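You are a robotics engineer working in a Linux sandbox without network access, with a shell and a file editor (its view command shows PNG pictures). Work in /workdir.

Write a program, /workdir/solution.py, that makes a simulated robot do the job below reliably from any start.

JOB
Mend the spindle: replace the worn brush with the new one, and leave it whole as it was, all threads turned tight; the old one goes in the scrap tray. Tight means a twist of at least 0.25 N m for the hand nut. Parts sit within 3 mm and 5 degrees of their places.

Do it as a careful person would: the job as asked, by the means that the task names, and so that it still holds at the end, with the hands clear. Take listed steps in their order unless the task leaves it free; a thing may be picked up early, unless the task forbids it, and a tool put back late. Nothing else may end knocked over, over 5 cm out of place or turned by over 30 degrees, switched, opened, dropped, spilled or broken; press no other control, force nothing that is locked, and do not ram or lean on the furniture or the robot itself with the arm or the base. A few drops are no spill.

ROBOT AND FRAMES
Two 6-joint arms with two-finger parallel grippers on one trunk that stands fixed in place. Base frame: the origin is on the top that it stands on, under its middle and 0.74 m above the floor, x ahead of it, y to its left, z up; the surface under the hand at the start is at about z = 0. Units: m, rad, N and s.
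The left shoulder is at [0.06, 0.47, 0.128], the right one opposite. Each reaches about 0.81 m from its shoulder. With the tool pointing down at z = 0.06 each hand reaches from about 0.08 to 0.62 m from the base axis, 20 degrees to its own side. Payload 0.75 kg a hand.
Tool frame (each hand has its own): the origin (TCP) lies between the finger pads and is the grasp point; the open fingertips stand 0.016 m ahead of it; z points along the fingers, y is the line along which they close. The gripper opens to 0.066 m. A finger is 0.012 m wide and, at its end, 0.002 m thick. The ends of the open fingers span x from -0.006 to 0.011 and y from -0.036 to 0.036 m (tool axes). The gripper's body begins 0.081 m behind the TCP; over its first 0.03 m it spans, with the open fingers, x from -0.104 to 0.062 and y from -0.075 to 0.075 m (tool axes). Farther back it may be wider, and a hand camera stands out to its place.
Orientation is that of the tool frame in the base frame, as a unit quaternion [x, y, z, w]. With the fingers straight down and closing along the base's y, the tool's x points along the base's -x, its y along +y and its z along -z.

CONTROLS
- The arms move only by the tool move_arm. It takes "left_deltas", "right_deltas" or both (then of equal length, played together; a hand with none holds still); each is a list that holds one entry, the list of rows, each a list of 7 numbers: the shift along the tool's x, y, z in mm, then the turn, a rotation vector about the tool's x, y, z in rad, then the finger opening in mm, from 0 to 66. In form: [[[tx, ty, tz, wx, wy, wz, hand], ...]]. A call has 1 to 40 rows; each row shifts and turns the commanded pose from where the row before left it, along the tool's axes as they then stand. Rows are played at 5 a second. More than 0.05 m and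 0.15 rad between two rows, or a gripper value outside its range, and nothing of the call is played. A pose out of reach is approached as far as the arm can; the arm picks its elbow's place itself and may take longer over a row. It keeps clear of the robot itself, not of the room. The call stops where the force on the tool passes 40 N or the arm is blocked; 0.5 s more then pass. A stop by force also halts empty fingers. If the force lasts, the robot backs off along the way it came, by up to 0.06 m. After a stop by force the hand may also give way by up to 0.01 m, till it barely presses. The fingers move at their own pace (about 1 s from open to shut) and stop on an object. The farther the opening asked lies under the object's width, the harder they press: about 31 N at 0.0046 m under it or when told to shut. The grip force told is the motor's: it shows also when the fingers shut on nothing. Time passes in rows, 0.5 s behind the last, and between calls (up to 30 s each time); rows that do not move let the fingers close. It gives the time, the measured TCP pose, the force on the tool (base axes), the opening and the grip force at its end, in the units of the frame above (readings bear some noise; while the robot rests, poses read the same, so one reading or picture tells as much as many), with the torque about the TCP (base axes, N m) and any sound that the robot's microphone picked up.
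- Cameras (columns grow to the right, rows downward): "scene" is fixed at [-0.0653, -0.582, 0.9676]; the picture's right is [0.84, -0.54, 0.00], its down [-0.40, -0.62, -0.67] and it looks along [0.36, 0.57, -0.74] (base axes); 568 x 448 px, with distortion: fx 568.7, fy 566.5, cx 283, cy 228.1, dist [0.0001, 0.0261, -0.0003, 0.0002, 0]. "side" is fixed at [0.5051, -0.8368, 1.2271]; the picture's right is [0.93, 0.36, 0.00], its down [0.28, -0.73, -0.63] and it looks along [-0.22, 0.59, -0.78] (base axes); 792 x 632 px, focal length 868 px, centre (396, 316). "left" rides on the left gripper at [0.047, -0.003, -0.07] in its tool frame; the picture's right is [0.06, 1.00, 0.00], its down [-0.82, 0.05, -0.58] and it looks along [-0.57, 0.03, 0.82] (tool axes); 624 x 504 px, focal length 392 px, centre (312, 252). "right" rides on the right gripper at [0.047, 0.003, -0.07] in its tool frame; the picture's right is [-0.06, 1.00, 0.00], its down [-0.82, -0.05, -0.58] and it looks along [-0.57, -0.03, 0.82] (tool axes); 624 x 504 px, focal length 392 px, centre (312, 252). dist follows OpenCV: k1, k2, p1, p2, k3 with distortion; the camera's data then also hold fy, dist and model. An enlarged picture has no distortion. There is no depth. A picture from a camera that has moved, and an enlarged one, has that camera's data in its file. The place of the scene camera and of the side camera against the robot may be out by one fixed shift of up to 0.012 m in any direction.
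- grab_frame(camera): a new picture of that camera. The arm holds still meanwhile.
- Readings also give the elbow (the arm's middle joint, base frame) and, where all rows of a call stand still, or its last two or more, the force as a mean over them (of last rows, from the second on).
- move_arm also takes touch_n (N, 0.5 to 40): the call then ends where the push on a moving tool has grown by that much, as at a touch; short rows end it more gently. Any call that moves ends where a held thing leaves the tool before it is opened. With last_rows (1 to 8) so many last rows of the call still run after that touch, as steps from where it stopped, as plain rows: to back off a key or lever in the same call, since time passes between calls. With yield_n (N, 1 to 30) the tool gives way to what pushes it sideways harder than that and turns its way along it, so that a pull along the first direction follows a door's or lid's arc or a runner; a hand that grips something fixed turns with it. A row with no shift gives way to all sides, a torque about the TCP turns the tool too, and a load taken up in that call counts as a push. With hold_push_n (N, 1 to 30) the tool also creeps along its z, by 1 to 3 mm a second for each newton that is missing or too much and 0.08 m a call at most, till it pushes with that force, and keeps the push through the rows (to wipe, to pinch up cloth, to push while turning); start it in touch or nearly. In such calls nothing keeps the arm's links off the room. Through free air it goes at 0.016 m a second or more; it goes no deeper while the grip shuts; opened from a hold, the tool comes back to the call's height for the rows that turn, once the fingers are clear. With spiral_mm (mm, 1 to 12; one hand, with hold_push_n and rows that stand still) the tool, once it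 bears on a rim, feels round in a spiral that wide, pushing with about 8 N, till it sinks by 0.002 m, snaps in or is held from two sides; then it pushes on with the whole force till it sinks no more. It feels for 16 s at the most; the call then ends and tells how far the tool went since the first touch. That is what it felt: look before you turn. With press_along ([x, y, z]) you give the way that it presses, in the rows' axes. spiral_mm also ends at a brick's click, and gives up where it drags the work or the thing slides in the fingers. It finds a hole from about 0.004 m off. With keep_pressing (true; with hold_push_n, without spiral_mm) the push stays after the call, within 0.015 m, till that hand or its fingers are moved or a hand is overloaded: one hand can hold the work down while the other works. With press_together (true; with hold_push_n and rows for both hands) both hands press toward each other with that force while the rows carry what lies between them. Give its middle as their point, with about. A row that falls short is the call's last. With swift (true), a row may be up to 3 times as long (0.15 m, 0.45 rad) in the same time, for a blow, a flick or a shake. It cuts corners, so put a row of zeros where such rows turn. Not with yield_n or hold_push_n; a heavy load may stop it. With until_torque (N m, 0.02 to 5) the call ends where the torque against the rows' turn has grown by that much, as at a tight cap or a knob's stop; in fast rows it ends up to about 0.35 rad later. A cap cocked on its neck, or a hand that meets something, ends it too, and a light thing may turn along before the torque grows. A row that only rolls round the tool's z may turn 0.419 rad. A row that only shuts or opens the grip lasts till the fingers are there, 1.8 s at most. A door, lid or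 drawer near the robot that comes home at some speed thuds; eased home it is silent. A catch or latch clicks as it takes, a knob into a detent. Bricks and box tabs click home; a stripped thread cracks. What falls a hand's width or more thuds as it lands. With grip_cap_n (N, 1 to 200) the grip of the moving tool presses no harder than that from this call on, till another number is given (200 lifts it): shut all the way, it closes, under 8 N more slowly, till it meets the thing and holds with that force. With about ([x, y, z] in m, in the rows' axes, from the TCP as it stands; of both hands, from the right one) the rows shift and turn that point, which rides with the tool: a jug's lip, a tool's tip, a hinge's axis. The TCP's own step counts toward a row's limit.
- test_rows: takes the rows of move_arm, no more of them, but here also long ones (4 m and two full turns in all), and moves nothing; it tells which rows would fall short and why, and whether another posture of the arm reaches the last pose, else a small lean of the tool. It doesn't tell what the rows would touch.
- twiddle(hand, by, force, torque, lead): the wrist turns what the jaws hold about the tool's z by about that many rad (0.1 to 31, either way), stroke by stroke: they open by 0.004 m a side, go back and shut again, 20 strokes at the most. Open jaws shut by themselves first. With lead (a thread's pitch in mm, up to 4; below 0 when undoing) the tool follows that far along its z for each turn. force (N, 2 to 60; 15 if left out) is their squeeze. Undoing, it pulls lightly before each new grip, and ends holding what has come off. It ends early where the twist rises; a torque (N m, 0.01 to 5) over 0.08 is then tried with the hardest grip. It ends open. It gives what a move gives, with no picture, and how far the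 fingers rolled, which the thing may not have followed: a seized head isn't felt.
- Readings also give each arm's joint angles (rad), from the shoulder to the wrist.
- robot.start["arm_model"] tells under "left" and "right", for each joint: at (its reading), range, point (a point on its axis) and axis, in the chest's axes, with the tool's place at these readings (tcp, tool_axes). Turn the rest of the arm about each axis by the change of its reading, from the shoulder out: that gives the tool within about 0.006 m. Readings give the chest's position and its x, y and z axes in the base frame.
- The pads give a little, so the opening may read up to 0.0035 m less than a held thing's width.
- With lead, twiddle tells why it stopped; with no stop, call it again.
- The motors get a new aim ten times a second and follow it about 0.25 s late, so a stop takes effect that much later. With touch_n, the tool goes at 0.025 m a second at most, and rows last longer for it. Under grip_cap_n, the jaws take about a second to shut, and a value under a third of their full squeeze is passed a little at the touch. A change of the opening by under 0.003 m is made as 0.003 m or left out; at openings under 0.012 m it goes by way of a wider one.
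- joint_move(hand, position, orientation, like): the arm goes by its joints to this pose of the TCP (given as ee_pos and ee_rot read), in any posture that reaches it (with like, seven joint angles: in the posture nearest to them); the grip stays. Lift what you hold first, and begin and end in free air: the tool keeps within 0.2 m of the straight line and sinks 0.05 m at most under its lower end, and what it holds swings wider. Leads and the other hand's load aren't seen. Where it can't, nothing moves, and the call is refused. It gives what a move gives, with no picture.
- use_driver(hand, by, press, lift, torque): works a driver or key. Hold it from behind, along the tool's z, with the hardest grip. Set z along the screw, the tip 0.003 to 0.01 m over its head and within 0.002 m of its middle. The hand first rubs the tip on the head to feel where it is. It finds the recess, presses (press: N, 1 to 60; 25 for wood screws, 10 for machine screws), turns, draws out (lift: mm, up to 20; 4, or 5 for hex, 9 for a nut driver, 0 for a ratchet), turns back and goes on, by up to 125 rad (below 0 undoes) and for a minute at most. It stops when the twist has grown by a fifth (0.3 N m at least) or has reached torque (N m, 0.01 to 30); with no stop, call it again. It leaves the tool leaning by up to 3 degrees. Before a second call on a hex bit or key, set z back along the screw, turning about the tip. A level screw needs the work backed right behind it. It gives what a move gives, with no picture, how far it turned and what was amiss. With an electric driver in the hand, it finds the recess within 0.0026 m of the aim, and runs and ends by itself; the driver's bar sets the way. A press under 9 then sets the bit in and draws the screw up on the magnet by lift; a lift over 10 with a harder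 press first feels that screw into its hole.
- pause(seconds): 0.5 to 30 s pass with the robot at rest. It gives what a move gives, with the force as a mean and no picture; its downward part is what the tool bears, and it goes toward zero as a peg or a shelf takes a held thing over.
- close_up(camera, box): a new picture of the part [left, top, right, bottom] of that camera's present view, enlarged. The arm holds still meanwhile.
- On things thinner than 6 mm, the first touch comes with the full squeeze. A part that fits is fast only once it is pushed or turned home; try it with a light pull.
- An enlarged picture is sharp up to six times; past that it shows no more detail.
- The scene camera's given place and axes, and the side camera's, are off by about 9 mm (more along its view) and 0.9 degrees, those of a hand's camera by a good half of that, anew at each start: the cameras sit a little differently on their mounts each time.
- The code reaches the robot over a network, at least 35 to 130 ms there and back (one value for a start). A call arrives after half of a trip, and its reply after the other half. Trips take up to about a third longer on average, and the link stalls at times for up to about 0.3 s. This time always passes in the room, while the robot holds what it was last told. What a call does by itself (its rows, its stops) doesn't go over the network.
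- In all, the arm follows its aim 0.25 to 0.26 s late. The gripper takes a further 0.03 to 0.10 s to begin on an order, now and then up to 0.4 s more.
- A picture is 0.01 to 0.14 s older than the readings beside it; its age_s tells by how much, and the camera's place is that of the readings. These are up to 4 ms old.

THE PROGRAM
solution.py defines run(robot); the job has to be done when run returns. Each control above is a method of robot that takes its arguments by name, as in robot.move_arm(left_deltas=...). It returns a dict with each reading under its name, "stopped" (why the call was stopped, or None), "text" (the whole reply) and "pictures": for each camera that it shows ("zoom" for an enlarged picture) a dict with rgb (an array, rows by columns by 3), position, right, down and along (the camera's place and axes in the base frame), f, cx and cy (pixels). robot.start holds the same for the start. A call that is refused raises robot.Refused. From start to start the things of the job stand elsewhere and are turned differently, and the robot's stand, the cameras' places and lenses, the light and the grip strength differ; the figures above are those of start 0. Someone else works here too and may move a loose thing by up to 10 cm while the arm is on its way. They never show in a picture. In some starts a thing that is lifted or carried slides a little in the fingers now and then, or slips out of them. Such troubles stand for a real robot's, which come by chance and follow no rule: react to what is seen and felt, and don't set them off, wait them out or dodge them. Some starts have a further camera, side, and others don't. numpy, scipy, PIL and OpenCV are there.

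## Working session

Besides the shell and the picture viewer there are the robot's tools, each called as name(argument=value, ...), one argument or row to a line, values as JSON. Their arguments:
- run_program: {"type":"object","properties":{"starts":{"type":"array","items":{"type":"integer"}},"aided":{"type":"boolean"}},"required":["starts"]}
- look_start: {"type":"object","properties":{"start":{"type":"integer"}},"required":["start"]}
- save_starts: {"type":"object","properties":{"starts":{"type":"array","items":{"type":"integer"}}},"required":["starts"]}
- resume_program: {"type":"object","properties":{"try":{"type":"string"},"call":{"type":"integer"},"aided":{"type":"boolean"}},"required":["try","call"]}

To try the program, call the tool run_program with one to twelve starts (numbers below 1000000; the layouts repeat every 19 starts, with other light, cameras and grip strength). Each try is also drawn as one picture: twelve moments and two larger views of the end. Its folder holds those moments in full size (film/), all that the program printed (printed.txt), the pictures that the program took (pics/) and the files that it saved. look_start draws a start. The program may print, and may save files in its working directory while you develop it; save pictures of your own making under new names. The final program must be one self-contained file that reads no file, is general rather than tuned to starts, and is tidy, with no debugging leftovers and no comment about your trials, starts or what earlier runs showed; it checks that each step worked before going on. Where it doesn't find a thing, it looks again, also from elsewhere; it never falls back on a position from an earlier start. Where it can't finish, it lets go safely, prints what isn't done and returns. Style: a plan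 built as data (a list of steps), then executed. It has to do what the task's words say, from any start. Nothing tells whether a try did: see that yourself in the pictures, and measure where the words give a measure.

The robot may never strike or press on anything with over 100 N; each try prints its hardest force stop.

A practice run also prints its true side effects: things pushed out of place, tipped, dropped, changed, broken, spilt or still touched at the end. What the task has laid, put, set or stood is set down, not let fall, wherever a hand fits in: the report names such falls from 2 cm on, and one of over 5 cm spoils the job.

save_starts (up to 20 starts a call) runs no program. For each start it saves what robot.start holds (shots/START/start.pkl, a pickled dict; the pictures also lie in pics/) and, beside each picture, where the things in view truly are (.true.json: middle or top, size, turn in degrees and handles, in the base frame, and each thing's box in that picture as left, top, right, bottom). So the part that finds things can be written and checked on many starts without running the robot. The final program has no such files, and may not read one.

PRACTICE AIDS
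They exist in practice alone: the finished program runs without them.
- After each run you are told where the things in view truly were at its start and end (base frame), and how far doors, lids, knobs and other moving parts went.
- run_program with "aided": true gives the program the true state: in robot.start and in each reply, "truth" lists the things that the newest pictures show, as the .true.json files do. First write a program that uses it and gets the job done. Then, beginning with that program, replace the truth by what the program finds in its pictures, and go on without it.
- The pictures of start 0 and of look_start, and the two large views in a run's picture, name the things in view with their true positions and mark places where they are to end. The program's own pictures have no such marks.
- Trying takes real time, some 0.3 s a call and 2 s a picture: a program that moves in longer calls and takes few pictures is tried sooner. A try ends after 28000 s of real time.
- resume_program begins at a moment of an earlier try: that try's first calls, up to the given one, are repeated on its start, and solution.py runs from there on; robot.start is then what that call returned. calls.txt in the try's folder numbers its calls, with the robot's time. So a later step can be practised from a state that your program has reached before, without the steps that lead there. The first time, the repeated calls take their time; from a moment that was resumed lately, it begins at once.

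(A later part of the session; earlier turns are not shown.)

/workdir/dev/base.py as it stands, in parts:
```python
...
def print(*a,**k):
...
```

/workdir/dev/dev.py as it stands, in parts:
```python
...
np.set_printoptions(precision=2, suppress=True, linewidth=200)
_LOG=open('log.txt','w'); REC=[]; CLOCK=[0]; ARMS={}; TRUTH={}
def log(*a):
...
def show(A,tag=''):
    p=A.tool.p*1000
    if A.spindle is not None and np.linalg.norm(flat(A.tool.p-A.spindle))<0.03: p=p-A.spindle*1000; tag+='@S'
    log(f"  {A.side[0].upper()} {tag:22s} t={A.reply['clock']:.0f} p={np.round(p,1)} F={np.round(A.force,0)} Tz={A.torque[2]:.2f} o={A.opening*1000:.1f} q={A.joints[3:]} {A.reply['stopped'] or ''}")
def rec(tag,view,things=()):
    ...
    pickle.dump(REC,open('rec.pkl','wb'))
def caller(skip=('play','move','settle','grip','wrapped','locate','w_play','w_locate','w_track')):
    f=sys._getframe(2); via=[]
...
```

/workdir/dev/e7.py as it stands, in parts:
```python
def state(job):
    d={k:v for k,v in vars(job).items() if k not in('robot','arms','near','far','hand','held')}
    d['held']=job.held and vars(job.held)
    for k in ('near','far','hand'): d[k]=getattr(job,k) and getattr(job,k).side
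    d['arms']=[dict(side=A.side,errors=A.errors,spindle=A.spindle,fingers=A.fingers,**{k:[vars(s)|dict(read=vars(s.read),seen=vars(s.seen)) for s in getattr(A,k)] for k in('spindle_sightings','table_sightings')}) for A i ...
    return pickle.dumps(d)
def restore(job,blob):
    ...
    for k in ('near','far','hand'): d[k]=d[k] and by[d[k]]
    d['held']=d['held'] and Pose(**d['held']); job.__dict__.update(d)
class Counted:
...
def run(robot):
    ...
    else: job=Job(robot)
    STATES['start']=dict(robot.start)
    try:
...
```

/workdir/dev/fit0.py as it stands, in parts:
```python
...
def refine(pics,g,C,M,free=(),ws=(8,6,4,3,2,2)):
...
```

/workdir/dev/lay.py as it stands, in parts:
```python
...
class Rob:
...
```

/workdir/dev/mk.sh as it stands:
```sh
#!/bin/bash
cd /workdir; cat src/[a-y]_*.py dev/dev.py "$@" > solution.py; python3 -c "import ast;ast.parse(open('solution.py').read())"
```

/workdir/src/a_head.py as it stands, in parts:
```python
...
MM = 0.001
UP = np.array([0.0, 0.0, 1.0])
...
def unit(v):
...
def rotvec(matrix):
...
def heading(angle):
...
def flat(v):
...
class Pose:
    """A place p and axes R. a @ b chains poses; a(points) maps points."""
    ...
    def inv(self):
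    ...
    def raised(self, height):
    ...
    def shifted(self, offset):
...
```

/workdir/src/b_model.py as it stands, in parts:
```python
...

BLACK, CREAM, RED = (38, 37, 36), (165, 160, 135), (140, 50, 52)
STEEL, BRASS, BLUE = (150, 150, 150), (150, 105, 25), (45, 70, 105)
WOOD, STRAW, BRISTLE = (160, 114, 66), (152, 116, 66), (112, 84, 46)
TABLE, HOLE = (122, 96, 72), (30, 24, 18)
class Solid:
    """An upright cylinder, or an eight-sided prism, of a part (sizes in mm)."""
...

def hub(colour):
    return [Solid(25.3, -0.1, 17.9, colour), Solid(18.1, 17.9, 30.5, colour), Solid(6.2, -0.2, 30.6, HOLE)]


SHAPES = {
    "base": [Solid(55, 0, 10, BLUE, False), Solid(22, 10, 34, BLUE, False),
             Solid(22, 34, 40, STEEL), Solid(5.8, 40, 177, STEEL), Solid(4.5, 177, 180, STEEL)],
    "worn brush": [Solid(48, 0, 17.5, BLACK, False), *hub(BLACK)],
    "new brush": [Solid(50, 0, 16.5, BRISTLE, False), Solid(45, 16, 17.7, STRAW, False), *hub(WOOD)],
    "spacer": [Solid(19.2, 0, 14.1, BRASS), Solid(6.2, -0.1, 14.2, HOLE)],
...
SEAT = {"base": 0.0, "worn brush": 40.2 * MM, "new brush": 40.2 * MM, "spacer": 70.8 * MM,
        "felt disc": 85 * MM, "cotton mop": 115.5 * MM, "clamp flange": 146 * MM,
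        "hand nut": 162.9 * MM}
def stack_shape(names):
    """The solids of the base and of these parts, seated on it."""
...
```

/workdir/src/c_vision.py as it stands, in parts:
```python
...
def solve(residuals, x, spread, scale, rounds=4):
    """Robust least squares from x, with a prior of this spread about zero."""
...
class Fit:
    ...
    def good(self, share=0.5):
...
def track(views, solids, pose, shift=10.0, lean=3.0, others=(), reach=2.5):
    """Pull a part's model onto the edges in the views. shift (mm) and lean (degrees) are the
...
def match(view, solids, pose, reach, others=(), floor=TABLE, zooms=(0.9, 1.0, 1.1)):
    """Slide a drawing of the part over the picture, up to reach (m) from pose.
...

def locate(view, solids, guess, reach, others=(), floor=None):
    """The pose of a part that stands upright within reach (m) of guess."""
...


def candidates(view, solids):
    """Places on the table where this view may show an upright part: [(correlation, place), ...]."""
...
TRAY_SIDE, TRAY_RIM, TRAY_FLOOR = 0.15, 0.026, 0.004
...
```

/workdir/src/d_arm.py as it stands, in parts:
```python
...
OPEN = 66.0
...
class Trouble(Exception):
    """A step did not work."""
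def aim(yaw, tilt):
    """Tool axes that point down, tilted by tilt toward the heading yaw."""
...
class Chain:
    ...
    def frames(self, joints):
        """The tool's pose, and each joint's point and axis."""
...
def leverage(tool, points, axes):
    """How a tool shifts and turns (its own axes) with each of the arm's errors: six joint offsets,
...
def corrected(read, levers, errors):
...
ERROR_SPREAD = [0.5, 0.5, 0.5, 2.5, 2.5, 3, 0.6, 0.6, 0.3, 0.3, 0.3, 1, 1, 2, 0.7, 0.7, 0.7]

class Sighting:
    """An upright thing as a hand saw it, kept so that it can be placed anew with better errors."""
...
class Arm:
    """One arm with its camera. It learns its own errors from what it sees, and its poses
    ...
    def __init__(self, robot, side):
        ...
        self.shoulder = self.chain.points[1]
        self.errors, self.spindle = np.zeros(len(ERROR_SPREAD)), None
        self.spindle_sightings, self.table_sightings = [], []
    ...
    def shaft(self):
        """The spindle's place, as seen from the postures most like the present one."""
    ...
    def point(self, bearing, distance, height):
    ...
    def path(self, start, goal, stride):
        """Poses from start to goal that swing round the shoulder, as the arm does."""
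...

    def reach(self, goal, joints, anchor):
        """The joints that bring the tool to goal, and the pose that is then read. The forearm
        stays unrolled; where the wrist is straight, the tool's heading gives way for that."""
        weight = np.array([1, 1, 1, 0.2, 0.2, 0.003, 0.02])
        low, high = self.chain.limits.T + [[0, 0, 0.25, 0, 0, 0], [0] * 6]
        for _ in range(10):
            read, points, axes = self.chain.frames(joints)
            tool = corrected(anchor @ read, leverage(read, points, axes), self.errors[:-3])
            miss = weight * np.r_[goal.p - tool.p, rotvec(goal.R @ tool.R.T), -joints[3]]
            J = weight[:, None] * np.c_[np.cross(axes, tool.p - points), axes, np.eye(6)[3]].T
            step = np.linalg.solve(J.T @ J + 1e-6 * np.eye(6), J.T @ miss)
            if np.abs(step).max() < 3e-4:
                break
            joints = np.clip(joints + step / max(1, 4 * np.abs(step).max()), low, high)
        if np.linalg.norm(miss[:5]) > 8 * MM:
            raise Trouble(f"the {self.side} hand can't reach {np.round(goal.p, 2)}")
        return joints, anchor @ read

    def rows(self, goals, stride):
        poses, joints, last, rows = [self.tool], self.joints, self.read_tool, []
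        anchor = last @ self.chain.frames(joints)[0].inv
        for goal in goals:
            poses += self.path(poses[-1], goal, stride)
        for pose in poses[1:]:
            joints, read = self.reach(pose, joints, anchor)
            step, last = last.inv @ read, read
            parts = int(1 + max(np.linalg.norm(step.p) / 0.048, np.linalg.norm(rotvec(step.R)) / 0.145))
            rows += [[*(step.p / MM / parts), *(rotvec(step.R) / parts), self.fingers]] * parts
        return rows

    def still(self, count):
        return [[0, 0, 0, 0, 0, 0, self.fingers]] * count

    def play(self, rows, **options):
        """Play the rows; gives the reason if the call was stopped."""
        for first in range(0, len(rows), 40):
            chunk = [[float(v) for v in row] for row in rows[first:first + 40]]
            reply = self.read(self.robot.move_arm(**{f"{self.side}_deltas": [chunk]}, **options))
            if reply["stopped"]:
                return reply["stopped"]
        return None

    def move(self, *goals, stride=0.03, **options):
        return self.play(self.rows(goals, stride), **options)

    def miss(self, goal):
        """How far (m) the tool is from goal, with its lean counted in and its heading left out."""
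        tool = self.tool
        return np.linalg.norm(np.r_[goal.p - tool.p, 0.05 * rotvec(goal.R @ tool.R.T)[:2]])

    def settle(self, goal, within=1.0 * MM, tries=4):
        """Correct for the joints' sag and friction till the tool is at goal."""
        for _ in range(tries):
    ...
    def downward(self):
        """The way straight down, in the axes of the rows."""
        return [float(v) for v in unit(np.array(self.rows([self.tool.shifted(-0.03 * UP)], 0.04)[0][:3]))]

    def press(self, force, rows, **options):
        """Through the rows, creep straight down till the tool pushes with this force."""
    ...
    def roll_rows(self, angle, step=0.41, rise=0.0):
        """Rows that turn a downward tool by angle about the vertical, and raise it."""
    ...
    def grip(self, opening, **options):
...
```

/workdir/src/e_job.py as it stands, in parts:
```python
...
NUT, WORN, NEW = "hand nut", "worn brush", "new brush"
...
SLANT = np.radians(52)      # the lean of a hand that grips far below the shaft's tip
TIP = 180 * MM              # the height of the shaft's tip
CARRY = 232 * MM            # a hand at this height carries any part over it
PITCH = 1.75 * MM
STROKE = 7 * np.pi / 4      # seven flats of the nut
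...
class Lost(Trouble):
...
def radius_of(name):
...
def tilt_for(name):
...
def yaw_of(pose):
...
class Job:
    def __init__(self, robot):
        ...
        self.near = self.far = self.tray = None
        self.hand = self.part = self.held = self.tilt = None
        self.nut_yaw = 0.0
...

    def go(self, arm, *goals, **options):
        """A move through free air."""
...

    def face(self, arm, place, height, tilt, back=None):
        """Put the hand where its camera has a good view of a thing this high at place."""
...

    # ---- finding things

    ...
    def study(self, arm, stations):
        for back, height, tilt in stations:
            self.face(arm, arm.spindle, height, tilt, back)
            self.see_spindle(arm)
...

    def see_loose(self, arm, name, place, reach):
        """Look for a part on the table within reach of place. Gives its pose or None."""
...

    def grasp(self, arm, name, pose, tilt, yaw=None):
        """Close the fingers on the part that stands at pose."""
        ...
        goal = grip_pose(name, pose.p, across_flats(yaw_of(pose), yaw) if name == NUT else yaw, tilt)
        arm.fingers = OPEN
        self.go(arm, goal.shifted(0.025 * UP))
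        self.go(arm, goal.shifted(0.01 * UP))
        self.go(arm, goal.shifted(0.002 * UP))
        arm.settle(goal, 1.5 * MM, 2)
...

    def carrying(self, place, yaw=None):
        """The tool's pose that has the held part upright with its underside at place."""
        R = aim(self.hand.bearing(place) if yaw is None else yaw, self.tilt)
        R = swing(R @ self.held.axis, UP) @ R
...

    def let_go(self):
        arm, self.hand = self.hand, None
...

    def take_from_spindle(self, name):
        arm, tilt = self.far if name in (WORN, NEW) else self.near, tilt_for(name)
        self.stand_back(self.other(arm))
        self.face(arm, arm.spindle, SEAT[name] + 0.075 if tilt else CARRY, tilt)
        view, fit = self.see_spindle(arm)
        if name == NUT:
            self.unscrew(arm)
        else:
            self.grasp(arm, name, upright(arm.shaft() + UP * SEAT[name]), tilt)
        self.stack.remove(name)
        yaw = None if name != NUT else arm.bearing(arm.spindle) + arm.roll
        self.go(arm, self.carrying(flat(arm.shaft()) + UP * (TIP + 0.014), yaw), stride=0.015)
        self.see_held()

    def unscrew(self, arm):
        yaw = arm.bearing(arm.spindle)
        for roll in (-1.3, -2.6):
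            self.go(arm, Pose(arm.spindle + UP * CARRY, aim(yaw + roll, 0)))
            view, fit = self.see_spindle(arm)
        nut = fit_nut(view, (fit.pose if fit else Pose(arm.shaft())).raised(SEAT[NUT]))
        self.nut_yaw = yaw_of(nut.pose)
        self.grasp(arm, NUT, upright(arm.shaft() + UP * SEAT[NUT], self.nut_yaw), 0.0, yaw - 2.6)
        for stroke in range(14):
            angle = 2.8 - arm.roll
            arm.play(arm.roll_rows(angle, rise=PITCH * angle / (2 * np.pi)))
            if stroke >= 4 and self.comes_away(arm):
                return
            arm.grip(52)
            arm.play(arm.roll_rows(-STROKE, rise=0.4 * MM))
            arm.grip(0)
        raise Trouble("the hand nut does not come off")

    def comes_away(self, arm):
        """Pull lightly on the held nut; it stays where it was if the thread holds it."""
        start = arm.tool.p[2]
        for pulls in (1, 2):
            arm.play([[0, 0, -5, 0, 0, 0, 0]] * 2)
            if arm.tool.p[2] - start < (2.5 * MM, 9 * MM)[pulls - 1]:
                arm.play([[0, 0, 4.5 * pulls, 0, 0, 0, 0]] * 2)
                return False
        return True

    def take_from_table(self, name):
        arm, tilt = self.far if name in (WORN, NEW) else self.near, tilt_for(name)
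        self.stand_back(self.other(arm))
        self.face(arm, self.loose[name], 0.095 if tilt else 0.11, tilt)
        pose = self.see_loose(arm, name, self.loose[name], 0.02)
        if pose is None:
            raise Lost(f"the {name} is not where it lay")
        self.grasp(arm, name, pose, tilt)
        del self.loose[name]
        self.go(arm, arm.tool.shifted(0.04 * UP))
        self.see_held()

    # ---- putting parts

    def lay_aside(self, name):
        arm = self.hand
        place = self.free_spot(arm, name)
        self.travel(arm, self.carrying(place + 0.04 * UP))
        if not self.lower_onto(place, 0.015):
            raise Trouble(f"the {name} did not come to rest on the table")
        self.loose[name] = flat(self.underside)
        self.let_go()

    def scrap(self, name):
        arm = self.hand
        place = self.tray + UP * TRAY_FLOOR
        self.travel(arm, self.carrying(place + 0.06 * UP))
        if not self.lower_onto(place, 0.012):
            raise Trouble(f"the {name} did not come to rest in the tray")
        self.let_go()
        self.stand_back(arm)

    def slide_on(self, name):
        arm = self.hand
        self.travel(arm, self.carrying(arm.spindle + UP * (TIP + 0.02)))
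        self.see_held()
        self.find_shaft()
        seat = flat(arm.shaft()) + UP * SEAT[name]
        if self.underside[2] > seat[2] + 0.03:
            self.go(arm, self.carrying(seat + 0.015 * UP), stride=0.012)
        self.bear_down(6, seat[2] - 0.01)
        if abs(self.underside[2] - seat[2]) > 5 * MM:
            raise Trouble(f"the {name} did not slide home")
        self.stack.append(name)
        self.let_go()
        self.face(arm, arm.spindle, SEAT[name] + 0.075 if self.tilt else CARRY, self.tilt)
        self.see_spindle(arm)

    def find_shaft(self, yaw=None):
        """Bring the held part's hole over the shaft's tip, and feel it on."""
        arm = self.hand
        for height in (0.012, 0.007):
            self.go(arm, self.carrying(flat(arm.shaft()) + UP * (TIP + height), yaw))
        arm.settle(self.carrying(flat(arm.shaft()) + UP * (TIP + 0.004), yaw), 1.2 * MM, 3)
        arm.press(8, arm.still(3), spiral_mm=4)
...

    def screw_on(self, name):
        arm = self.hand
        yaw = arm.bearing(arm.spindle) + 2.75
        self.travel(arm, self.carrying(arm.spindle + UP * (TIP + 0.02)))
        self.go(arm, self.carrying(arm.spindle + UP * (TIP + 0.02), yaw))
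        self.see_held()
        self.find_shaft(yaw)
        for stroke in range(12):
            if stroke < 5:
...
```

```bash
cd /workdir && python3 - <<'E'
import re
p='src/b_model.py'; s=open(p).read()
s=s.replace('''def hub(colour):
    return [Solid(25.3, -0.1, 17.9, colour), Solid(18.1, 17.9, 30.5, colour), Solid(6.2, -0.2, 30.6, HOLE)]
''','''def hub(colour):
    return [Solid(25.3, -0.1, 17.9, colour), Solid(18.1, 17.9, 30.5, colour), Solid(6.1, -0.2, 30.6, HOLE)]


def brush(bristles, core, wood):
    return [Solid(50, 1, 14.5, bristles, False), Solid(43, 14, 16.2, core, False), Solid(24.9, 16.2, 18.1, wood),
            Solid(18.1, 18.1, 30.5, wood), Solid(6.1, -0.2, 30.6, HOLE)]
''')
s=s.replace('''[Solid(48, 0, 17.5, BLACK, False), *hub(BLACK)]''','brush(BLACK, GREY, BLACK)')
s=s.replace('''[Solid(50, 0, 16.5, BRISTLE, False), Solid(45, 16, 17.7, STRAW, False), *hub(WOOD)]''','brush(BRISTLE, STRAW, WOOD)')
s=s.replace("BLACK, CREAM, RED = (38, 37, 36),","BLACK, GREY, CREAM, RED = (38, 37, 36), (56, 55, 53),")
open(p,'w').write(s)

p='src/c_vision.py'; s=open(p).read()
a=s.index('def locate('); b=s.index('def candidates(')
s=s[:a]+'''def refine(view, solids, pose, others=()):
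    """The best fit from near pose. Close rims are easily taken for each other, so it starts
    from several depths."""
    ray = unit(pose(UP * max(s.high for s in solids) / 2) - view.pose.p)
    fits = [track([view], solids, pose.shifted(ray * depth * MM), 5, 2, others, 2.5 if depth == 0 else 1.5)
            for depth in (0, -4, 4)]
    return max((track([view], solids, fit.pose, 30, 15, others, 1.5) for fit in fits), key=lambda fit: fit.share)


def locate(view, solids, guess, reach, others=(), floor=None):
    """The pose of a part that stands upright within reach (m) of guess."""
    near = refine(view, solids, guess, others) if reach <= 5 * MM else None
    if near and near.good(0.75):
        return near
    pose, _ = match(view, solids, guess, max(reach, 0.02), others, floor)
    pose, _ = match(view, solids, pose, 0.01, others, floor, (0.95, 1.0, 1.05))
    for _ in range(2):
        fit = track([view], solids, pose, 20, 5, others, 5)
        pose = fit.pose
        if fit.good(0.65):
            break
    fit = refine(view, solids, pose, others)
    return near if near and near.share > fit.share else fit


'''+s[b:]
open(p,'w').write(s)

p='src/d_arm.py'; s=open(p).read()
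a=s.index('    def reach(self'); b=s.index('    def still(')
s=s[:a]+'''    def reach(self, goal, joints, anchor):
        """The joints near these that bring the tool to goal."""
        weight = np.array([1, 1, 1, 0.2, 0.2, 0.2])
        low, high = self.chain.limits.T + [[0, 0, 0.25, 0, 0, 0], [0] * 6]
        for _ in range(15):
            read, points, axes = self.chain.frames(joints)
            tool = corrected(anchor @ read, leverage(read, points, axes), self.errors[:-3])
            miss = weight * np.r_[goal.p - tool.p, rotvec(goal.R @ tool.R.T)]
            J = weight[:, None] * np.c_[np.cross(axes, tool.p - points), axes].T
            step = np.linalg.solve(J.T @ J + 1e-6 * np.eye(6), J.T @ miss)
            if np.abs(step).max() < 2e-4:
                break
            joints = np.clip(joints + step / max(1, 4 * np.abs(step).max()), low, high)
        if np.linalg.norm(miss) > 8 * MM:
            raise Trouble(f"the {self.side} hand can't reach {np.round(goal.p, 2)}")
        return joints

    def trace(self, goals, stride):
        """The joints along the way through these goals."""
        poses, postures = [self.tool], [self.joints]
        anchor = self.read_tool @ self.chain.frames(self.joints)[0].inv
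        for goal in goals:
            poses += self.path(poses[-1], goal, stride)
        for pose in poses[1:]:
            postures.append(self.reach(pose, postures[-1], anchor))
        return np.array(postures)

    def rows(self, postures):
        """Rows that lead the joints through these postures, each joint aimed ahead by its slack.
        Gives the rows and the slack at their end."""
        slack, rows = self.slack, []
        last = self.chain.frames(postures[0] + slack)[0]
        for before, joints in zip(postures, postures[1:]):
            slack = dragged(slack, joints - before)
            pose = self.chain.frames(joints + slack)[0]
            step, last = last.inv @ pose, pose
            parts = int(1 + max(np.linalg.norm(step.p) / 0.048, np.linalg.norm(rotvec(step.R)) / 0.145))
            rows += [[*(step.p / MM / parts), *(rotvec(step.R) / parts), self.fingers]] * parts
        return rows, slack

'''+s[b:]
a=s.index('    def play(self'); b=s.index('    def miss(')
s=s[:a]+'''    def play(self, rows, **options):
        """Play the rows; gives the reason if the call was stopped."""
        for first in range(0, len(rows), 40):
            chunk, before = [[float(v) for v in row] for row in rows[first:first + 40]], self.joints
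            reply = self.read(self.robot.move_arm(**{f"{self.side}_deltas": [chunk]}, **options))
            self.slack = dragged(self.slack, self.joints - before)
            if reply["stopped"]:
                return reply["stopped"]
        return None

    def move(self, *goals, stride=0.03, **options):
        postures = self.trace(goals, stride)
        rows, slack = self.rows(postures)
        stopped = self.play(rows + self.still(1), **options)
        if not stopped:
            self.slack = np.clip(slack + postures[-1] - self.joints, -SLACK, SLACK)
        return stopped

'''+s[b:]
s=s.replace('''        return [float(v) for v in unit(np.array(self.rows([self.tool.shifted(-0.03 * UP)], 0.04)[0][:3]))]''',
'''        start, end = (self.chain.frames(joints)[0] for joints in self.trace([self.tool.shifted(-0.02 * UP)], 0.04))
        return [float(v) for v in unit(start.inv(end.p))]''')
s=s.replace('''class Sighting:''','''# Friction makes each moving joint trail its aim by about this much (rad).
SLACK = np.array([0.003, 0.011, 0.008, 0.003, 0.004, 0.003])


def dragged(slack, step):
    """How far the joints trail their aims after they have moved by step."""
    return slack + (np.sign(step) * SLACK - slack) * (1 - np.exp(-np.abs(step) / 0.004))


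class Sighting:''')
s=s.replace('''        self.errors, self.spindle = np.zeros(len(ERROR_SPREAD)), None''','''        self.errors, self.slack, self.spindle = np.zeros(len(ERROR_SPREAD)), np.zeros(6), None''')
open(p,'w').write(s)
E
cat > dev/t6.py <<'E'
exec(open('/workdir/dev/lay.py').read().split("if __name__")[0])
R=Arm(Rob(3),'right'); print(R.chain.limits.T)
for tilt in (SLANT,):
  for psi in (0,0.35,0.7,1.1):
    print('psi',psi)
    for z in (0.035,0.075,0.15,0.23):
        o=''
        for d in (0.23,0.28,0.32,0.38,0.45,0.53,0.6,0.65,0.71):
            g=Pose(R.point(0.8,d,z),aim(0.8+psi,tilt))
            try: q=R.trace([Pose(R.point(.8,0.4,0.3),g.R),Pose(R.point(.8,d,0.25),g.R),g],0.03)[-1]; o+=' | %.2f %5.2f %5.2f'%(q[2],q[3],q[4])
            except Trouble: o+=' |       --        '[:19]
        print(z,o)
E
python3 dev/t6.py; python3 dev/lay.py 2>&1 | head -19
```

```text
[[-3.05 -1.82  0.03 -3.05 -1.83 -3.05]
 [ 3.05  1.22  3.11  3.05  2.2   3.05]]
psi 0
0.035  | 3.08 -0.01 -0.46 | 2.92 -0.00 -0.50 | 2.79 -0.00 -0.48 | 2.58 -0.00 -0.42 | 2.32 -0.00 -0.32 | 2.01 -0.00 -0.17 | 1.69 -0.02 -0.03 | 1.43  0.00  0.10 | 1.03  0.00  0.29
0.075  | 3.00 -0.13 -0.03 | 2.87 -0.01 -0.20 | 2.75 -0.01 -0.24 | 2.55 -0.01 -0.23 | 2.30 -0.00 -0.17 | 1.99 -0.01 -0.06 | 1.67  0.01  0.07 | 1.41  0.00  0.19 | 1.00  0.00  0.38
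0.15  | 2.80  0.01  0.43 | 2.70  0.01  0.25 | 2.60  0.01  0.16 | 2.43  0.01  0.10 | 2.20  0.01  0.11 | 1.90  0.00  0.17 | 1.58  0.00  0.28 | 1.32  0.00  0.38 | 0.88  0.00  0.58
0.23  | 2.54  0.01  0.73 | 2.47  0.00  0.58 | 2.39  0.00  0.49 | 2.24  0.00  0.42 | 2.03  0.00  0.39 | 1.74  0.00  0.43 | 1.42  0.00  0.52 | 1.13  0.00  0.62 | 0.55  0.00  0.87
psi 0.35
0.035  | 3.00  1.86  0.72 | 2.85  2.07  0.65 | 2.72  2.13  0.60 | 2.52  2.14  0.54 | 2.27  2.04  0.46 | 1.95  1.78  0.39 | 1.63  1.42  0.37 | 1.36  1.11  0.40 |       --        
0.075  | 2.94  1.43  0.69 | 2.81  1.69  0.56 | 2.69  1.80  0.52 | 2.49  1.84  0.46 | 2.24  1.76  0.42 | 1.93  1.50  0.38 | 1.61  1.18  0.40 | 1.34  0.93  0.45 |       --        
0.15  | 2.75  0.98  0.87 | 2.65  1.07  0.65 | 2.55  1.14  0.56 | 2.38  1.20  0.48 | 2.15  1.17  0.45 | 1.84  1.01  0.45 | 1.52  0.83  0.51 | 1.24  0.69  0.58 |       --        
0.23  | 2.50  0.81  1.07 | 2.43  0.78  0.85 | 2.35  0.78  0.75 | 2.19  0.79  0.65 | 1.98  0.77  0.61 | 1.68  0.69  0.62 | 1.35  0.60  0.69 | 1.04  0.52  0.78 |       --        
psi 0.7
0.035  | 2.83  1.37  0.92 | 2.69  1.50  0.85 | 2.57  1.54  0.81 | 2.38  1.55  0.76 | 2.12  1.49  0.73 | 1.79  1.35  0.71 | 1.45  1.18  0.74 | 1.14  1.04  0.79 |       --        
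0.075  | 2.79  1.19  1.00 | 2.66  1.32  0.89 | 2.54  1.37  0.83 | 2.35  1.39  0.78 | 2.10  1.35  0.75 | 1.77  1.23  0.74 | 1.42  1.09  0.78 | 1.11  0.97  0.84 |       --        
0.15  | 2.64  1.00  1.19 | 2.53  1.07  1.03 | 2.43  1.11  0.94 | 2.25  1.14  0.87 | 2.01  1.12  0.83 | 1.68  1.04  0.83 | 1.33  0.94  0.88 | 0.99  0.85  0.96 |       --        
0.23  | 2.41  0.92  1.39 | 2.32  0.94  1.20 | 2.23  0.95  1.11 | 2.07  0.95  1.01 | 1.84  0.94  0.97 | 1.52  0.88  0.97 | 1.14  0.81  1.03 | 0.73  0.74  1.14 |       --        
psi 1.1
0.035  | 2.62  1.03  1.10 | 2.47  1.10  1.07 | 2.35  1.13  1.05 | 2.14  1.15  1.04 | 1.87  1.12  1.05 | 1.51  1.06  1.09 | 1.08  0.99  1.17 |       --         |       --        
0.075  | 2.58  0.96  1.20 | 2.45  1.03  1.15 | 2.32  1.06  1.12 | 2.12  1.08  1.10 | 1.85  1.07  1.10 | 1.48  1.02  1.14 | 1.05  0.96  1.22 |       --         |       --        
0.15  | 2.46  0.88  1.41 | 2.34  0.94  1.32 | 2.22  0.97  1.27 | 2.03  0.99  1.23 | 1.76  0.99  1.21 | 1.39  0.96  1.25 | 0.93  0.91  1.34 |       --         |       --        
0.23  | 2.27  0.87  1.62 | 2.16  0.90  1.50 | 2.05  0.92  1.44 | 1.86  0.93  1.38 | 1.60  0.93  1.36 | 1.21  0.91  1.39 | 0.63  0.88  1.51 |       --         |       --        
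0 S [0.28 0.2 ] dL 0.35 dR 0.71 | B [ 0.18 -0.15] dR 0.34 b 70 dS 0.36 | T [nan nan] dR nan b nan | F [0.55 0.35] -78.0
1 S [0.23 0.15] dL 0.36 dR 0.64 | B [ 0.12 -0.07] dR 0.40 b 81 dS 0.25 | T [ 0.39 -0.23] dR 0.41 b 37 | F [0.49 0.31] -71.0
2 S [0.23 0.2 ] dL 0.32 dR 0.69 | B [0.33 0.06] dR 0.59 b 63 dS 0.17 | T [ 0.39 -0.17] dR 0.44 b 42 | F [0.6  0.11] -88.0
3 S [0.28 0.15] dL 0.39 dR 0.66 | B [ 0.28 -0.19] dR 0.36 b 51 dS 0.34 | T [ 0.32 -0.01] dR 0.52 b 61 | F [0.59 0.16] -96.0
4 S [0.23 0.2 ] dL 0.32 dR 0.69 | B [ 0.31 -0.22] dR 0.35 b 46 dS 0.42 | T [ 0.26 -0.01] dR 0.50 b 67 | F [0.54 0.09] -102.0
5 S [0.28 0.2 ] dL 0.35 dR 0.71 | B [0.21 0.07] dR 0.56 b 74 dS 0.14 | T [ 0.25 -0.22] dR 0.32 b 53 | F [0.59 0.33] -108.0
6 S [0.28 0.15] dL 0.39 dR 0.66 | B [ 0.26 -0.01] dR 0.50 b 67 dS 0.17 | T [ 0.31 -0.21] dR 0.36 b 47 | F [0.5  0.28] -83.0
7 S [0.28 0.1 ] dL 0.43 dR 0.61 | B [ 0.32 -0.26] dR 0.33 b 39 dS 0.36 | T [ 0.23 -0.07] dR 0.43 b 66 | F [ 0.54 -0.01] -103.0
8 S [0.28 0.15] dL 0.39 dR 0.66 | B [0.24 0.02] dR 0.53 b 69 dS 0.13 | T [ 0.44 -0.23] dR 0.45 b 33 | F [0.56 0.12] -95.0
9 S [0.28 0.15] dL 0.39 dR 0.66 | B [ 0.23 -0.05] dR 0.46 b 67 dS 0.20 | T [ 0.32 -0.27] dR 0.33 b 39 | F [0.51 0.17] -108.0
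10 S [0.18 0.15] dL 0.34 dR 0.63 | B [ 0.21 -0.02] dR 0.48 b 71 dS 0.17 | T [ 0.14 -0.26] dR 0.23 b 69 | F [0.51 0.25] -86.0
11 S [0.28 0.2 ] dL 0.35 dR 0.71 | B [ 0.26 -0.03] dR 0.48 b 66 dS 0.23 | T [nan nan] dR nan b nan | F [0.51 0.17] -78.0
12 S [0.28 0.1 ] dL 0.43 dR 0.61 | B [ 0.35 -0.01] dR 0.54 b 58 dS 0.13 | T [ 0.2 -0.2] dR 0.30 b 62 | F [0.58 0.04] -90.0
13 S [0.28 0.15] dL 0.39 dR 0.66 | B [ 0.09 -0.16] dR 0.31 b 85 dS 0.37 | T [ 0.44 -0.23] dR 0.45 b 33 | F [0.58 0.1 ] -95.0
14 S [0.28 0.15] dL 0.39 dR 0.66 | B [ 0.2  -0.06] dR 0.43 b 71 dS 0.23 | T [ 0.44 -0.23] dR 0.45 b 33 | F [0.52 0.12] -90.0
15 S [0.23 0.1 ] dL 0.41 dR 0.59 | B [0.32 0.03] dR 0.56 b 63 dS 0.11 | T [ 0.39 -0.28] dR 0.38 b 31 | F [0.49 0.23] -88.0
16 S [0.28 0.15] dL 0.39 dR 0.66 | B [ 0.19 -0.1 ] dR 0.39 b 71 dS 0.26 | T [ 0.44 -0.23] dR 0.45 b 33 | F [0.51 0.12] -80.0
17 S [0.28 0.15] dL 0.39 dR 0.66 | B [0.21 0.01] dR 0.50 b 72 dS 0.16 | T [ 0.24 -0.19] dR 0.33 b 57 | F [0.53 0.11] -107.0
18 S [0.28 0.15] dL 0.39 dR 0.66 | B [ 0.21 -0.09] dR 0.41 b 68 dS 0.25 | T [ 0.44 -0.23] dR 0.45 b 33 | F [0.51 0.18] -76.0
```

```bash
cd /workdir && cp src/e_job.py tmp/e_job_old.py && python3 - <<'E'
p='src/e_job.py'; s=open(p).read()
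def sub(a,b,new):
    global s
    i=s.index(a); j=s.index(b,i+1) if b else len(s); s=s[:i]+new+s[j:]

s=s.replace("self.hand = self.part = self.held = self.tilt = None","self.hand = self.part = self.held = self.tilt = self.yaw = None\n        self.slanted = {}               # each arm's heading for slanted work at the spindle")
s=s.replace('''    def go(self, arm''','''    def arm_for(self, name):
        return self.far if name in (WORN, NEW) else self.near

    def go(self, arm''')
sub('    def face(','    # ---- finding','''    def approach(self, arm, place, tilt):
        """The heading for a hand that comes down on a part at place. A slanted hand comes a little
        from the side, so that its wrist stays bent, and where nothing is in its way."""
        bearing = arm.bearing(place)
        if not tilt:
            return bearing
        at_spindle = np.linalg.norm(flat(place - arm.spindle)) < 0.03
        if at_spindle and arm in self.slanted:
            return self.slanted[arm]
        things = [(np.zeros(3), 0.06), (arm.spindle, 0.055)]
        if not at_spindle:
            things += [(spot, radius_of(name) - 0.03) for name, spot in self.loose.items()]
            things += [(self.tray, 0.05)] if self.tray is not None else []

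        def cost(yaw):
            way = [Pose(flat(place) + UP * height, aim(yaw, tilt)) for height in (CARRY, place[2] + 0.03)]
            try:
                joints = arm.trace(way, 0.05)[-5:]
            except Trouble:
                return np.inf
            body = flat(place) - np.outer([0.1, 0.15, 0.2], heading(yaw))
            crowding = sum(max(0, radius + 0.09 - np.linalg.norm(body - centre, axis=1).min())
                           for centre, radius in things if np.linalg.norm(flat(centre - place)) > 0.04)
            strain = np.r_[0.35 - np.abs(joints[:, 4]), joints[:, 2] - 2.65, 0.55 - joints[:, 2]]
            return abs(yaw - bearing - 0.05) + 10 * max(0, strain.max()) + 20 * crowding

        yaw = min(bearing + np.arange(-8, 9) * 0.15, key=cost)
        if at_spindle:
            self.slanted[arm] = yaw
        return yaw

    def face(self, arm, place, height, tilt, back=None):
        """Put the hand where its camera has a good view of a thing at place. Gives its heading."""
        yaw = self.approach(arm, place, tilt if tilt > 0.5 else 0.0)
        back = (0.1 if tilt else 0.02) if back is None else back
        self.travel(arm, Pose(flat(place) - back * heading(yaw) + UP * height, aim(yaw, tilt)))
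        return yaw

''')
s=s.replace('''            self.face(arm, arm.spindle, height, tilt, back)''','''            self.face(arm, arm.spindle + UP * SEAT["spacer" if arm is self.near else WORN], height, tilt, back)''')
s=s.replace('''    def see_loose(''','''    def is_seated(self, name):
        """Whether this part sits in its place on the spindle, on top of those before it."""
        arm, tilt = self.arm_for(name), tilt_for(name)
        below = [n for n in self.stack if n != name]
        self.stand_back(self.other(arm))
        self.yaw = self.face(arm, arm.spindle, SEAT[name] + 0.075 if tilt else CARRY, tilt)
        view, fit = self.see_spindle(arm, below + [name])
        base = fit.pose if fit else Pose(arm.shaft())
        seat, others = base.raised(SEAT[name]), [(stack_shape(below), base)]
        part = fit_nut(view, seat, others) if name == NUT else track([view], SHAPES[name], seat, 3, 1, others, 1.5)
        return part.good(0.55) and np.linalg.norm(part.pose.p - arm.shaft() - UP * SEAT[name]) < 4 * MM

    def see_loose(''')
sub('    def grasp(','        arm.fingers = OPEN','''    def grasp(self, arm, name, pose, tilt):
        """Close the fingers on the part that stands at pose."""
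        if name == NUT:
            self.yaw = across_flats(yaw_of(pose), self.yaw)
        goal = grip_pose(name, pose.p, self.yaw, tilt)
''')
s=s.replace('''        self.go(arm, goal.shifted(0.025 * UP))
        self.go(arm, goal.shifted(0.01 * UP))
''','''        self.go(arm, goal.shifted(0.025 * UP - 0.04 * np.sin(tilt) * heading(self.yaw)), goal.shifted(0.025 * UP))
        self.go(arm, goal.shifted(0.01 * UP))
''')
s=s.replace('''    def carrying(self, place, yaw=None):''','''    def carrying(self, place):''').replace("aim(self.hand.bearing(place) if yaw is None else yaw, self.tilt)","aim(self.yaw, self.tilt)")
s=s.replace('''    def let_go(self):''','''    def carry(self, place, above):
        """Carry the held part to this height above place."""
        self.yaw = self.approach(self.hand, place, self.tilt)
        self.travel(self.hand, self.carrying(place + above * UP))

    def let_go(self):''')
sub('    def take_from_spindle(','    def comes_away(','''    def take_from_spindle(self, name):
        arm = self.arm_for(name)
        if not self.is_seated(name):
            raise Trouble(f"the {name} can't be made out on the spindle")
        if name == NUT:
            self.unscrew(arm)
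        else:
            self.grasp(arm, name, upright(arm.shaft() + UP * SEAT[name]), tilt_for(name))
        self.stack.remove(name)
        self.draw_off()
        self.see_held()

    def draw_off(self):
        """Lift the held part along the shaft till it is clear of the tip."""
        for _ in range(3):
            self.go(self.hand, self.carrying(flat(self.hand.shaft()) + UP * (TIP + 0.016)), stride=0.012)
            if self.underside[2] > TIP + 0.008:
                return
        raise Trouble(f"the {self.part} does not come off the shaft")

    def unscrew(self, arm):
        for roll in (-1.3, -2.6):
            self.yaw = arm.bearing(arm.spindle) + roll
            self.go(arm, Pose(arm.spindle + UP * CARRY, aim(self.yaw, 0)))
            view, fit = self.see_spindle(arm)
        nut = fit_nut(view, (fit.pose if fit else Pose(arm.shaft())).raised(SEAT[NUT]))
        self.nut_yaw = yaw_of(nut.pose)
        self.grasp(arm, NUT, upright(arm.shaft() + UP * SEAT[NUT], self.nut_yaw), 0.0)
        for stroke in range(14):
            angle = 2.8 - arm.roll
            arm.play(arm.roll_rows(angle, rise=PITCH * angle / (2 * np.pi)))
            if stroke >= 4 and self.comes_away(arm):
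                self.yaw = arm.bearing(arm.spindle) + arm.roll
                return
            arm.grip(52)
            arm.play(arm.roll_rows(-STROKE, rise=0.4 * MM))
            arm.grip(0)
        raise Trouble("the hand nut does not come off")

''')
sub('    def take_from_table(','    # ---- putting','''    def take_from_table(self, name):
        arm, tilt = self.arm_for(name), tilt_for(name)
        self.stand_back(self.other(arm))
        place = self.loose.pop(name)
        self.yaw = self.face(arm, place, 0.095 if tilt else 0.11, tilt)
        pose = self.see_loose(arm, name, place, 0.02)
        self.loose.pop(name, None)
        if pose is None:
            raise Lost(f"the {name} is not where it lay")
        self.grasp(arm, name, pose, tilt)
        self.go(arm, arm.tool.shifted(0.04 * UP))

''')
sub('    def lay_aside(','    def screw_on(','''    def lay_aside(self, name):
        arm = self.hand
        place = self.free_spot(arm, name)
        self.carry(place, 0.04)
        if not self.lower_onto(place, 0.015):
            raise Trouble(f"the {name} did not come to rest on the table")
        self.loose[name] = flat(self.underside)
        self.let_go()

    def scrap(self, name):
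        arm = self.hand
        place = self.tray + UP * TRAY_FLOOR
        self.carry(place, 0.06)
        if not self.lower_onto(place, 0.012):
            raise Trouble(f"the {name} did not come to rest in the tray")
        self.let_go()
        self.stand_back(arm)

    def slide_on(self, name):
        arm = self.hand
        self.carry(arm.spindle, TIP + 0.02)
        self.find_shaft()
        seat = flat(arm.shaft()) + UP * SEAT[name]
        if self.underside[2] > seat[2] + 0.02:
            self.go(arm, self.carrying(seat + 0.01 * UP), stride=0.01)
        self.bear_down(5, seat[2] - 0.01)
        if abs(self.underside[2] - seat[2]) > 5 * MM:
            raise Trouble(f"the {name} did not slide home")
        self.let_go()
        if not self.is_seated(name):
            raise Lost(f"the {name} is not seen in its place")
        self.stack.append(name)

    def find_shaft(self):
        """Bring the held part's hole over the shaft's tip, and feel it on."""
        arm = self.hand
        self.see_held()
        for height in (0.012, 0.007):
            self.go(arm, self.carrying(flat(arm.shaft()) + UP * (TIP + height)))
        arm.settle(self.carrying(flat(arm.shaft()) + UP * (TIP + 0.003)), 1.0 * MM, 3)
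        lowest = TIP - (4 if self.part == NUT else 10) * MM
        self.bear_down(4, lowest)
        if self.underside[2] > lowest:
            arm.press(8, arm.still(3), spiral_mm=4)
            self.check_hold(arm)
        if self.underside[2] > lowest:
            raise Trouble(f"the {self.part} did not go over the shaft")

''')
s=s.replace('''        yaw = arm.bearing(arm.spindle) + 2.75
        self.travel(arm, self.carrying(arm.spindle + UP * (TIP + 0.02)))
        self.go(arm, self.carrying(arm.spindle + UP * (TIP + 0.02), yaw))
        self.see_held()
        self.find_shaft(yaw)
''','''        self.carry(arm.spindle, TIP + 0.02)
        self.yaw += 2.75
        self.go(arm, self.carrying(arm.spindle + UP * (TIP + 0.02)))
        self.find_shaft()
''')
open(p,'w').write(s)

p='dev/dev.py'; s=open(p).read()
s=s.replace('''    if A.spindle is not None and np.linalg.norm(flat(A.tool.p-A.spindle))<0.03: p=p-A.spindle*1000; tag+='@S'
''','''    J=JOB[0]
    if J and J.hand is A: p=J.underside*1000; tag+='*'
    if A.spindle_sightings and np.linalg.norm(flat(A.tool.p-A.spindle))<0.03: p=p-flat(A.shaft())*1000; tag+='@S'
''').replace("CLOCK=[0];","CLOCK=[0]; JOB=[None];")
s=s.replace("('robot','arms','near','far','hand','held')}","('robot','arms','near','far','hand','held','slanted')}\n    d['slanted']={A.side:y for A,y in job.slanted.items()}")
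s=s.replace("    d['held']=d['held'] and","    d['slanted']={by[k]:y for k,y in d['slanted'].items()}\n    d['held']=d['held'] and")
s=s.replace("fingers=A.fingers,","fingers=A.fingers,slack=A.slack,")
s+='''
_move=Arm.move
def w_move(self,*goals,**o):
    r=_move(self,*goals,**o); e=(self.tool.p-goals[-1].p)*1000
    _LOG.seek(_LOG.tell()-1); log(' miss',np.round(e,1),'%.1f'%np.degrees(np.linalg.norm(rotvec(self.tool.R.T@goals[-1].R)))); return r
Arm.move=w_move
'''
s=s.replace("'w_locate','w_track')","'w_locate','w_track','w_move','go','press')")
open(p,'w').write(s)
p='dev/e7.py'; s=open(p).read()
s=s.replace("    STATES['start']","    JOB[0]=job\n    STATES['start']")
open(p,'w').write(s)
E
dev/mk.sh dev/e7.py
```

```text
(no output)
```

run_program(
  starts=[0,15,10,3],
)

```text
start 0: the program crashed; ended at 60 s after 35 calls; force stops 0; side effects: none; picture: runs/012_start0/film.png
truly, at the start (base frame, m): new brush middle [0.178, -0.146, 0.016], turned 81.0 degrees; felt disc middle [0.28, 0.2, 0.1], turned -90.0 degrees; cotton mop middle [0.28, 0.2, 0.131], turned -90.0 degrees; clamp flange middle [0.28, 0.2, 0.155], turned -90.0 degrees; hand nut middle [0.28, 0.2, 0.174], turned -90.0 degrees; worn brush middle [0.28, 0.2, 0.056], turned -90.0 degrees; scrap tray top [0.44, -0.175, 0.004], turned -90.0 degrees; leaflet middle [0.546, 0.352, 0.133], turned -78.0 degrees
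truly, at the end (base frame, m): new brush middle [0.178, -0.146, 0.016], turned 81.0 degrees; felt disc middle [0.28, 0.2, 0.1], turned -90.0 degrees; cotton mop middle [0.28, 0.2, 0.131], turned -90.0 degrees; clamp flange middle [0.28, 0.2, 0.155], turned -90.0 degrees; hand nut middle [0.28, 0.2, 0.174], turned -90.0 degrees; worn brush middle [0.28, 0.2, 0.056], turned -90.0 degrees; scrap tray top [0.44, -0.175, 0.004], turned -90.0 degrees; scrap tray middle [0.44, -0.175, 0.013], turned -90.0 degrees
FAILED take off the hand nut PicklingError("Can't pickle <class '<run_path>.Arm'>: import of module '<run_path>' failed")
Traceback (most recent call last):
  File "solution.py", line 1438, in run
    STATES['end']=(robot.n,state(job)); dump(); pickle.dump(STATES,open('states.pkl','wb'))
                           ~~~~~^^^^^
  File "solution.py", line 1401, in state
    return pickle.dumps(d)
           ~~~~~~~~~~~~^^^
_pickle.PicklingError: Can't pickle <class '<run_path>.Arm'>: import of module '<run_path>' failed

start 15: the program crashed; ended at 58 s after 34 calls; force stops 0; side effects: none; picture: runs/012_start15/film.png
truly, at the start (base frame, m): new brush middle [0.315, 0.025, 0.016], turned -98.0 degrees; felt disc middle [0.23, 0.1, 0.1], turned -90.0 degrees; cotton mop middle [0.23, 0.1, 0.131], turned -90.0 degrees; clamp flange middle [0.23, 0.1, 0.155], turned -90.0 degrees; hand nut middle [0.23, 0.1, 0.174], turned -90.0 degrees; worn brush middle [0.23, 0.1, 0.056], turned -90.0 degrees; scrap tray top [0.39, -0.275, 0.004], turned -90.0 degrees; leaflet middle [0.492, 0.23, 0.133], turned -88.0 degrees; scrap tray middle [0.39, -0.275, 0.013], turned -90.0 degrees
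truly, at the end (base frame, m): new brush middle [0.315, 0.025, 0.016], turned -98.0 degrees; felt disc middle [0.23, 0.1, 0.1], turned -90.0 degrees; cotton mop middle [0.23, 0.1, 0.131], turned -90.0 degrees; clamp flange middle [0.23, 0.1, 0.155], turned -90.0 degrees; hand nut middle [0.23, 0.1, 0.174], turned -90.0 degrees; worn brush middle [0.23, 0.1, 0.056], turned -90.0 degrees; scrap tray top [0.39, -0.275, 0.004], turned -90.0 degrees; scrap tray middle [0.39, -0.275, 0.013], turned -90.0 degrees
FAILED take off the hand nut PicklingError("Can't pickle <class '<run_path>.Arm'>: import of module '<run_path>' failed")
Traceback (most recent call last):
  File "solution.py", line 1438, in run
    STATES['end']=(robot.n,state(job)); dump(); pickle.dump(STATES,open('states.pkl','wb'))
                           ~~~~~^^^^^
  File "solution.py", line 1401, in state
    return pickle.dumps(d)
           ~~~~~~~~~~~~^^^
_pickle.PicklingError: Can't pickle <class '<run_path>.Arm'>: import of module '<run_path>' failed

start 10: the program crashed; ended at 65 s after 34 calls; force stops 0; side effects: none; picture: runs/012_start10/film.png
truly, at the start (base frame, m): new brush middle [0.215, -0.02, 0.016], turned -83.0 degrees; felt disc middle [0.18, 0.15, 0.1], turned -90.0 degrees; cotton mop middle [0.18, 0.15, 0.131], turned -90.0 degrees; clamp flange middle [0.18, 0.15, 0.155], turned -90.0 degrees; hand nut middle [0.18, 0.15, 0.174], turned -90.0 degrees; worn brush middle [0.18, 0.15, 0.056], turned -90.0 degrees; scrap tray top [0.143, -0.256, 0.004], turned -18.0 degrees; leaflet middle [0.509, 0.25, 0.133], turned -86.0 degrees; scrap tray middle [0.143, -0.256, 0.013], turned -18.0 degrees
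truly, at the end (base frame, m): new brush middle [0.215, -0.02, 0.016], turned -83.0 degrees; felt disc middle [0.18, 0.15, 0.1], turned -90.0 degrees; cotton mop middle [0.18, 0.15, 0.131], turned -90.0 degrees; clamp flange middle [0.18, 0.15, 0.155], turned -90.0 degrees; hand nut middle [0.18, 0.15, 0.174], turned -90.0 degrees; worn brush middle [0.18, 0.15, 0.056], turned -90.0 degrees; scrap tray top [0.143, -0.256, 0.004], turned -18.0 degrees; scrap tray middle [0.143, -0.256, 0.013], turned -18.0 degrees
FAILED take off the hand nut PicklingError("Can't pickle <class '<run_path>.Arm'>: import of module '<run_path>' failed")
Traceback (most recent call last):
  File "solution.py", line 1438, in run
    STATES['end']=(robot.n,state(job)); dump(); pickle.dump(STATES,open('states.pkl','wb'))
                           ~~~~~^^^^^
  File "solution.py", line 1401, in state
    return pickle.dumps(d)
           ~~~~~~~~~~~~^^^
_pickle.PicklingError: Can't pickle <class '<run_path>.Arm'>: import of module '<run_path>' failed

start 3: the program crashed; ended at 61 s after 35 calls; force stops 0; side effects: none; picture: runs/012_start3/film.png
truly, at the start (base frame, m): new brush middle [0.285, -0.194, 0.016], turned 135.0 degrees; felt disc middle [0.28, 0.15, 0.1], turned -90.0 degrees; cotton mop middle [0.28, 0.15, 0.131], turned -90.0 degrees; clamp flange middle [0.28, 0.15, 0.155], turned -90.0 degrees; hand nut middle [0.28, 0.15, 0.174], turned -90.0 degrees; worn brush middle [0.28, 0.15, 0.056], turned -90.0 degrees; scrap tray top [0.316, -0.014, 0.004], turned -75.0 degrees; scrap tray middle [0.316, -0.014, 0.013], turned -75.0 degrees; leaflet middle [0.592, 0.16, 0.133], turned -96.0 degrees
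truly, at the end (base frame, m): new brush middle [0.285, -0.194, 0.016], turned 135.0 degrees; felt disc middle [0.28, 0.15, 0.1], turned -90.0 degrees; cotton mop middle [0.28, 0.15, 0.131], turned -90.0 degrees; clamp flange middle [0.28, 0.15, 0.155], turned -90.0 degrees; hand nut middle [0.28, 0.15, 0.174], turned -90.0 degrees; worn brush middle [0.28, 0.15, 0.056], turned -90.0 degrees; scrap tray top [0.316, -0.014, 0.004], turned -75.0 degrees
FAILED take off the hand nut PicklingError("Can't pickle <class '<run_path>.Arm'>: import of module '<run_path>' failed")
Traceback (most recent call last):
  File "solution.py", line 1438, in run
    STATES['end']=(robot.n,state(job)); dump(); pickle.dump(STATES,open('states.pkl','wb'))
                           ~~~~~^^^^^
  File "solution.py", line 1401, in state
    return pickle.dumps(d)
           ~~~~~~~~~~~~^^^
_pickle.PicklingError: Can't pickle <class '<run_path>.Arm'>: import of module '<run_path>' failed
```

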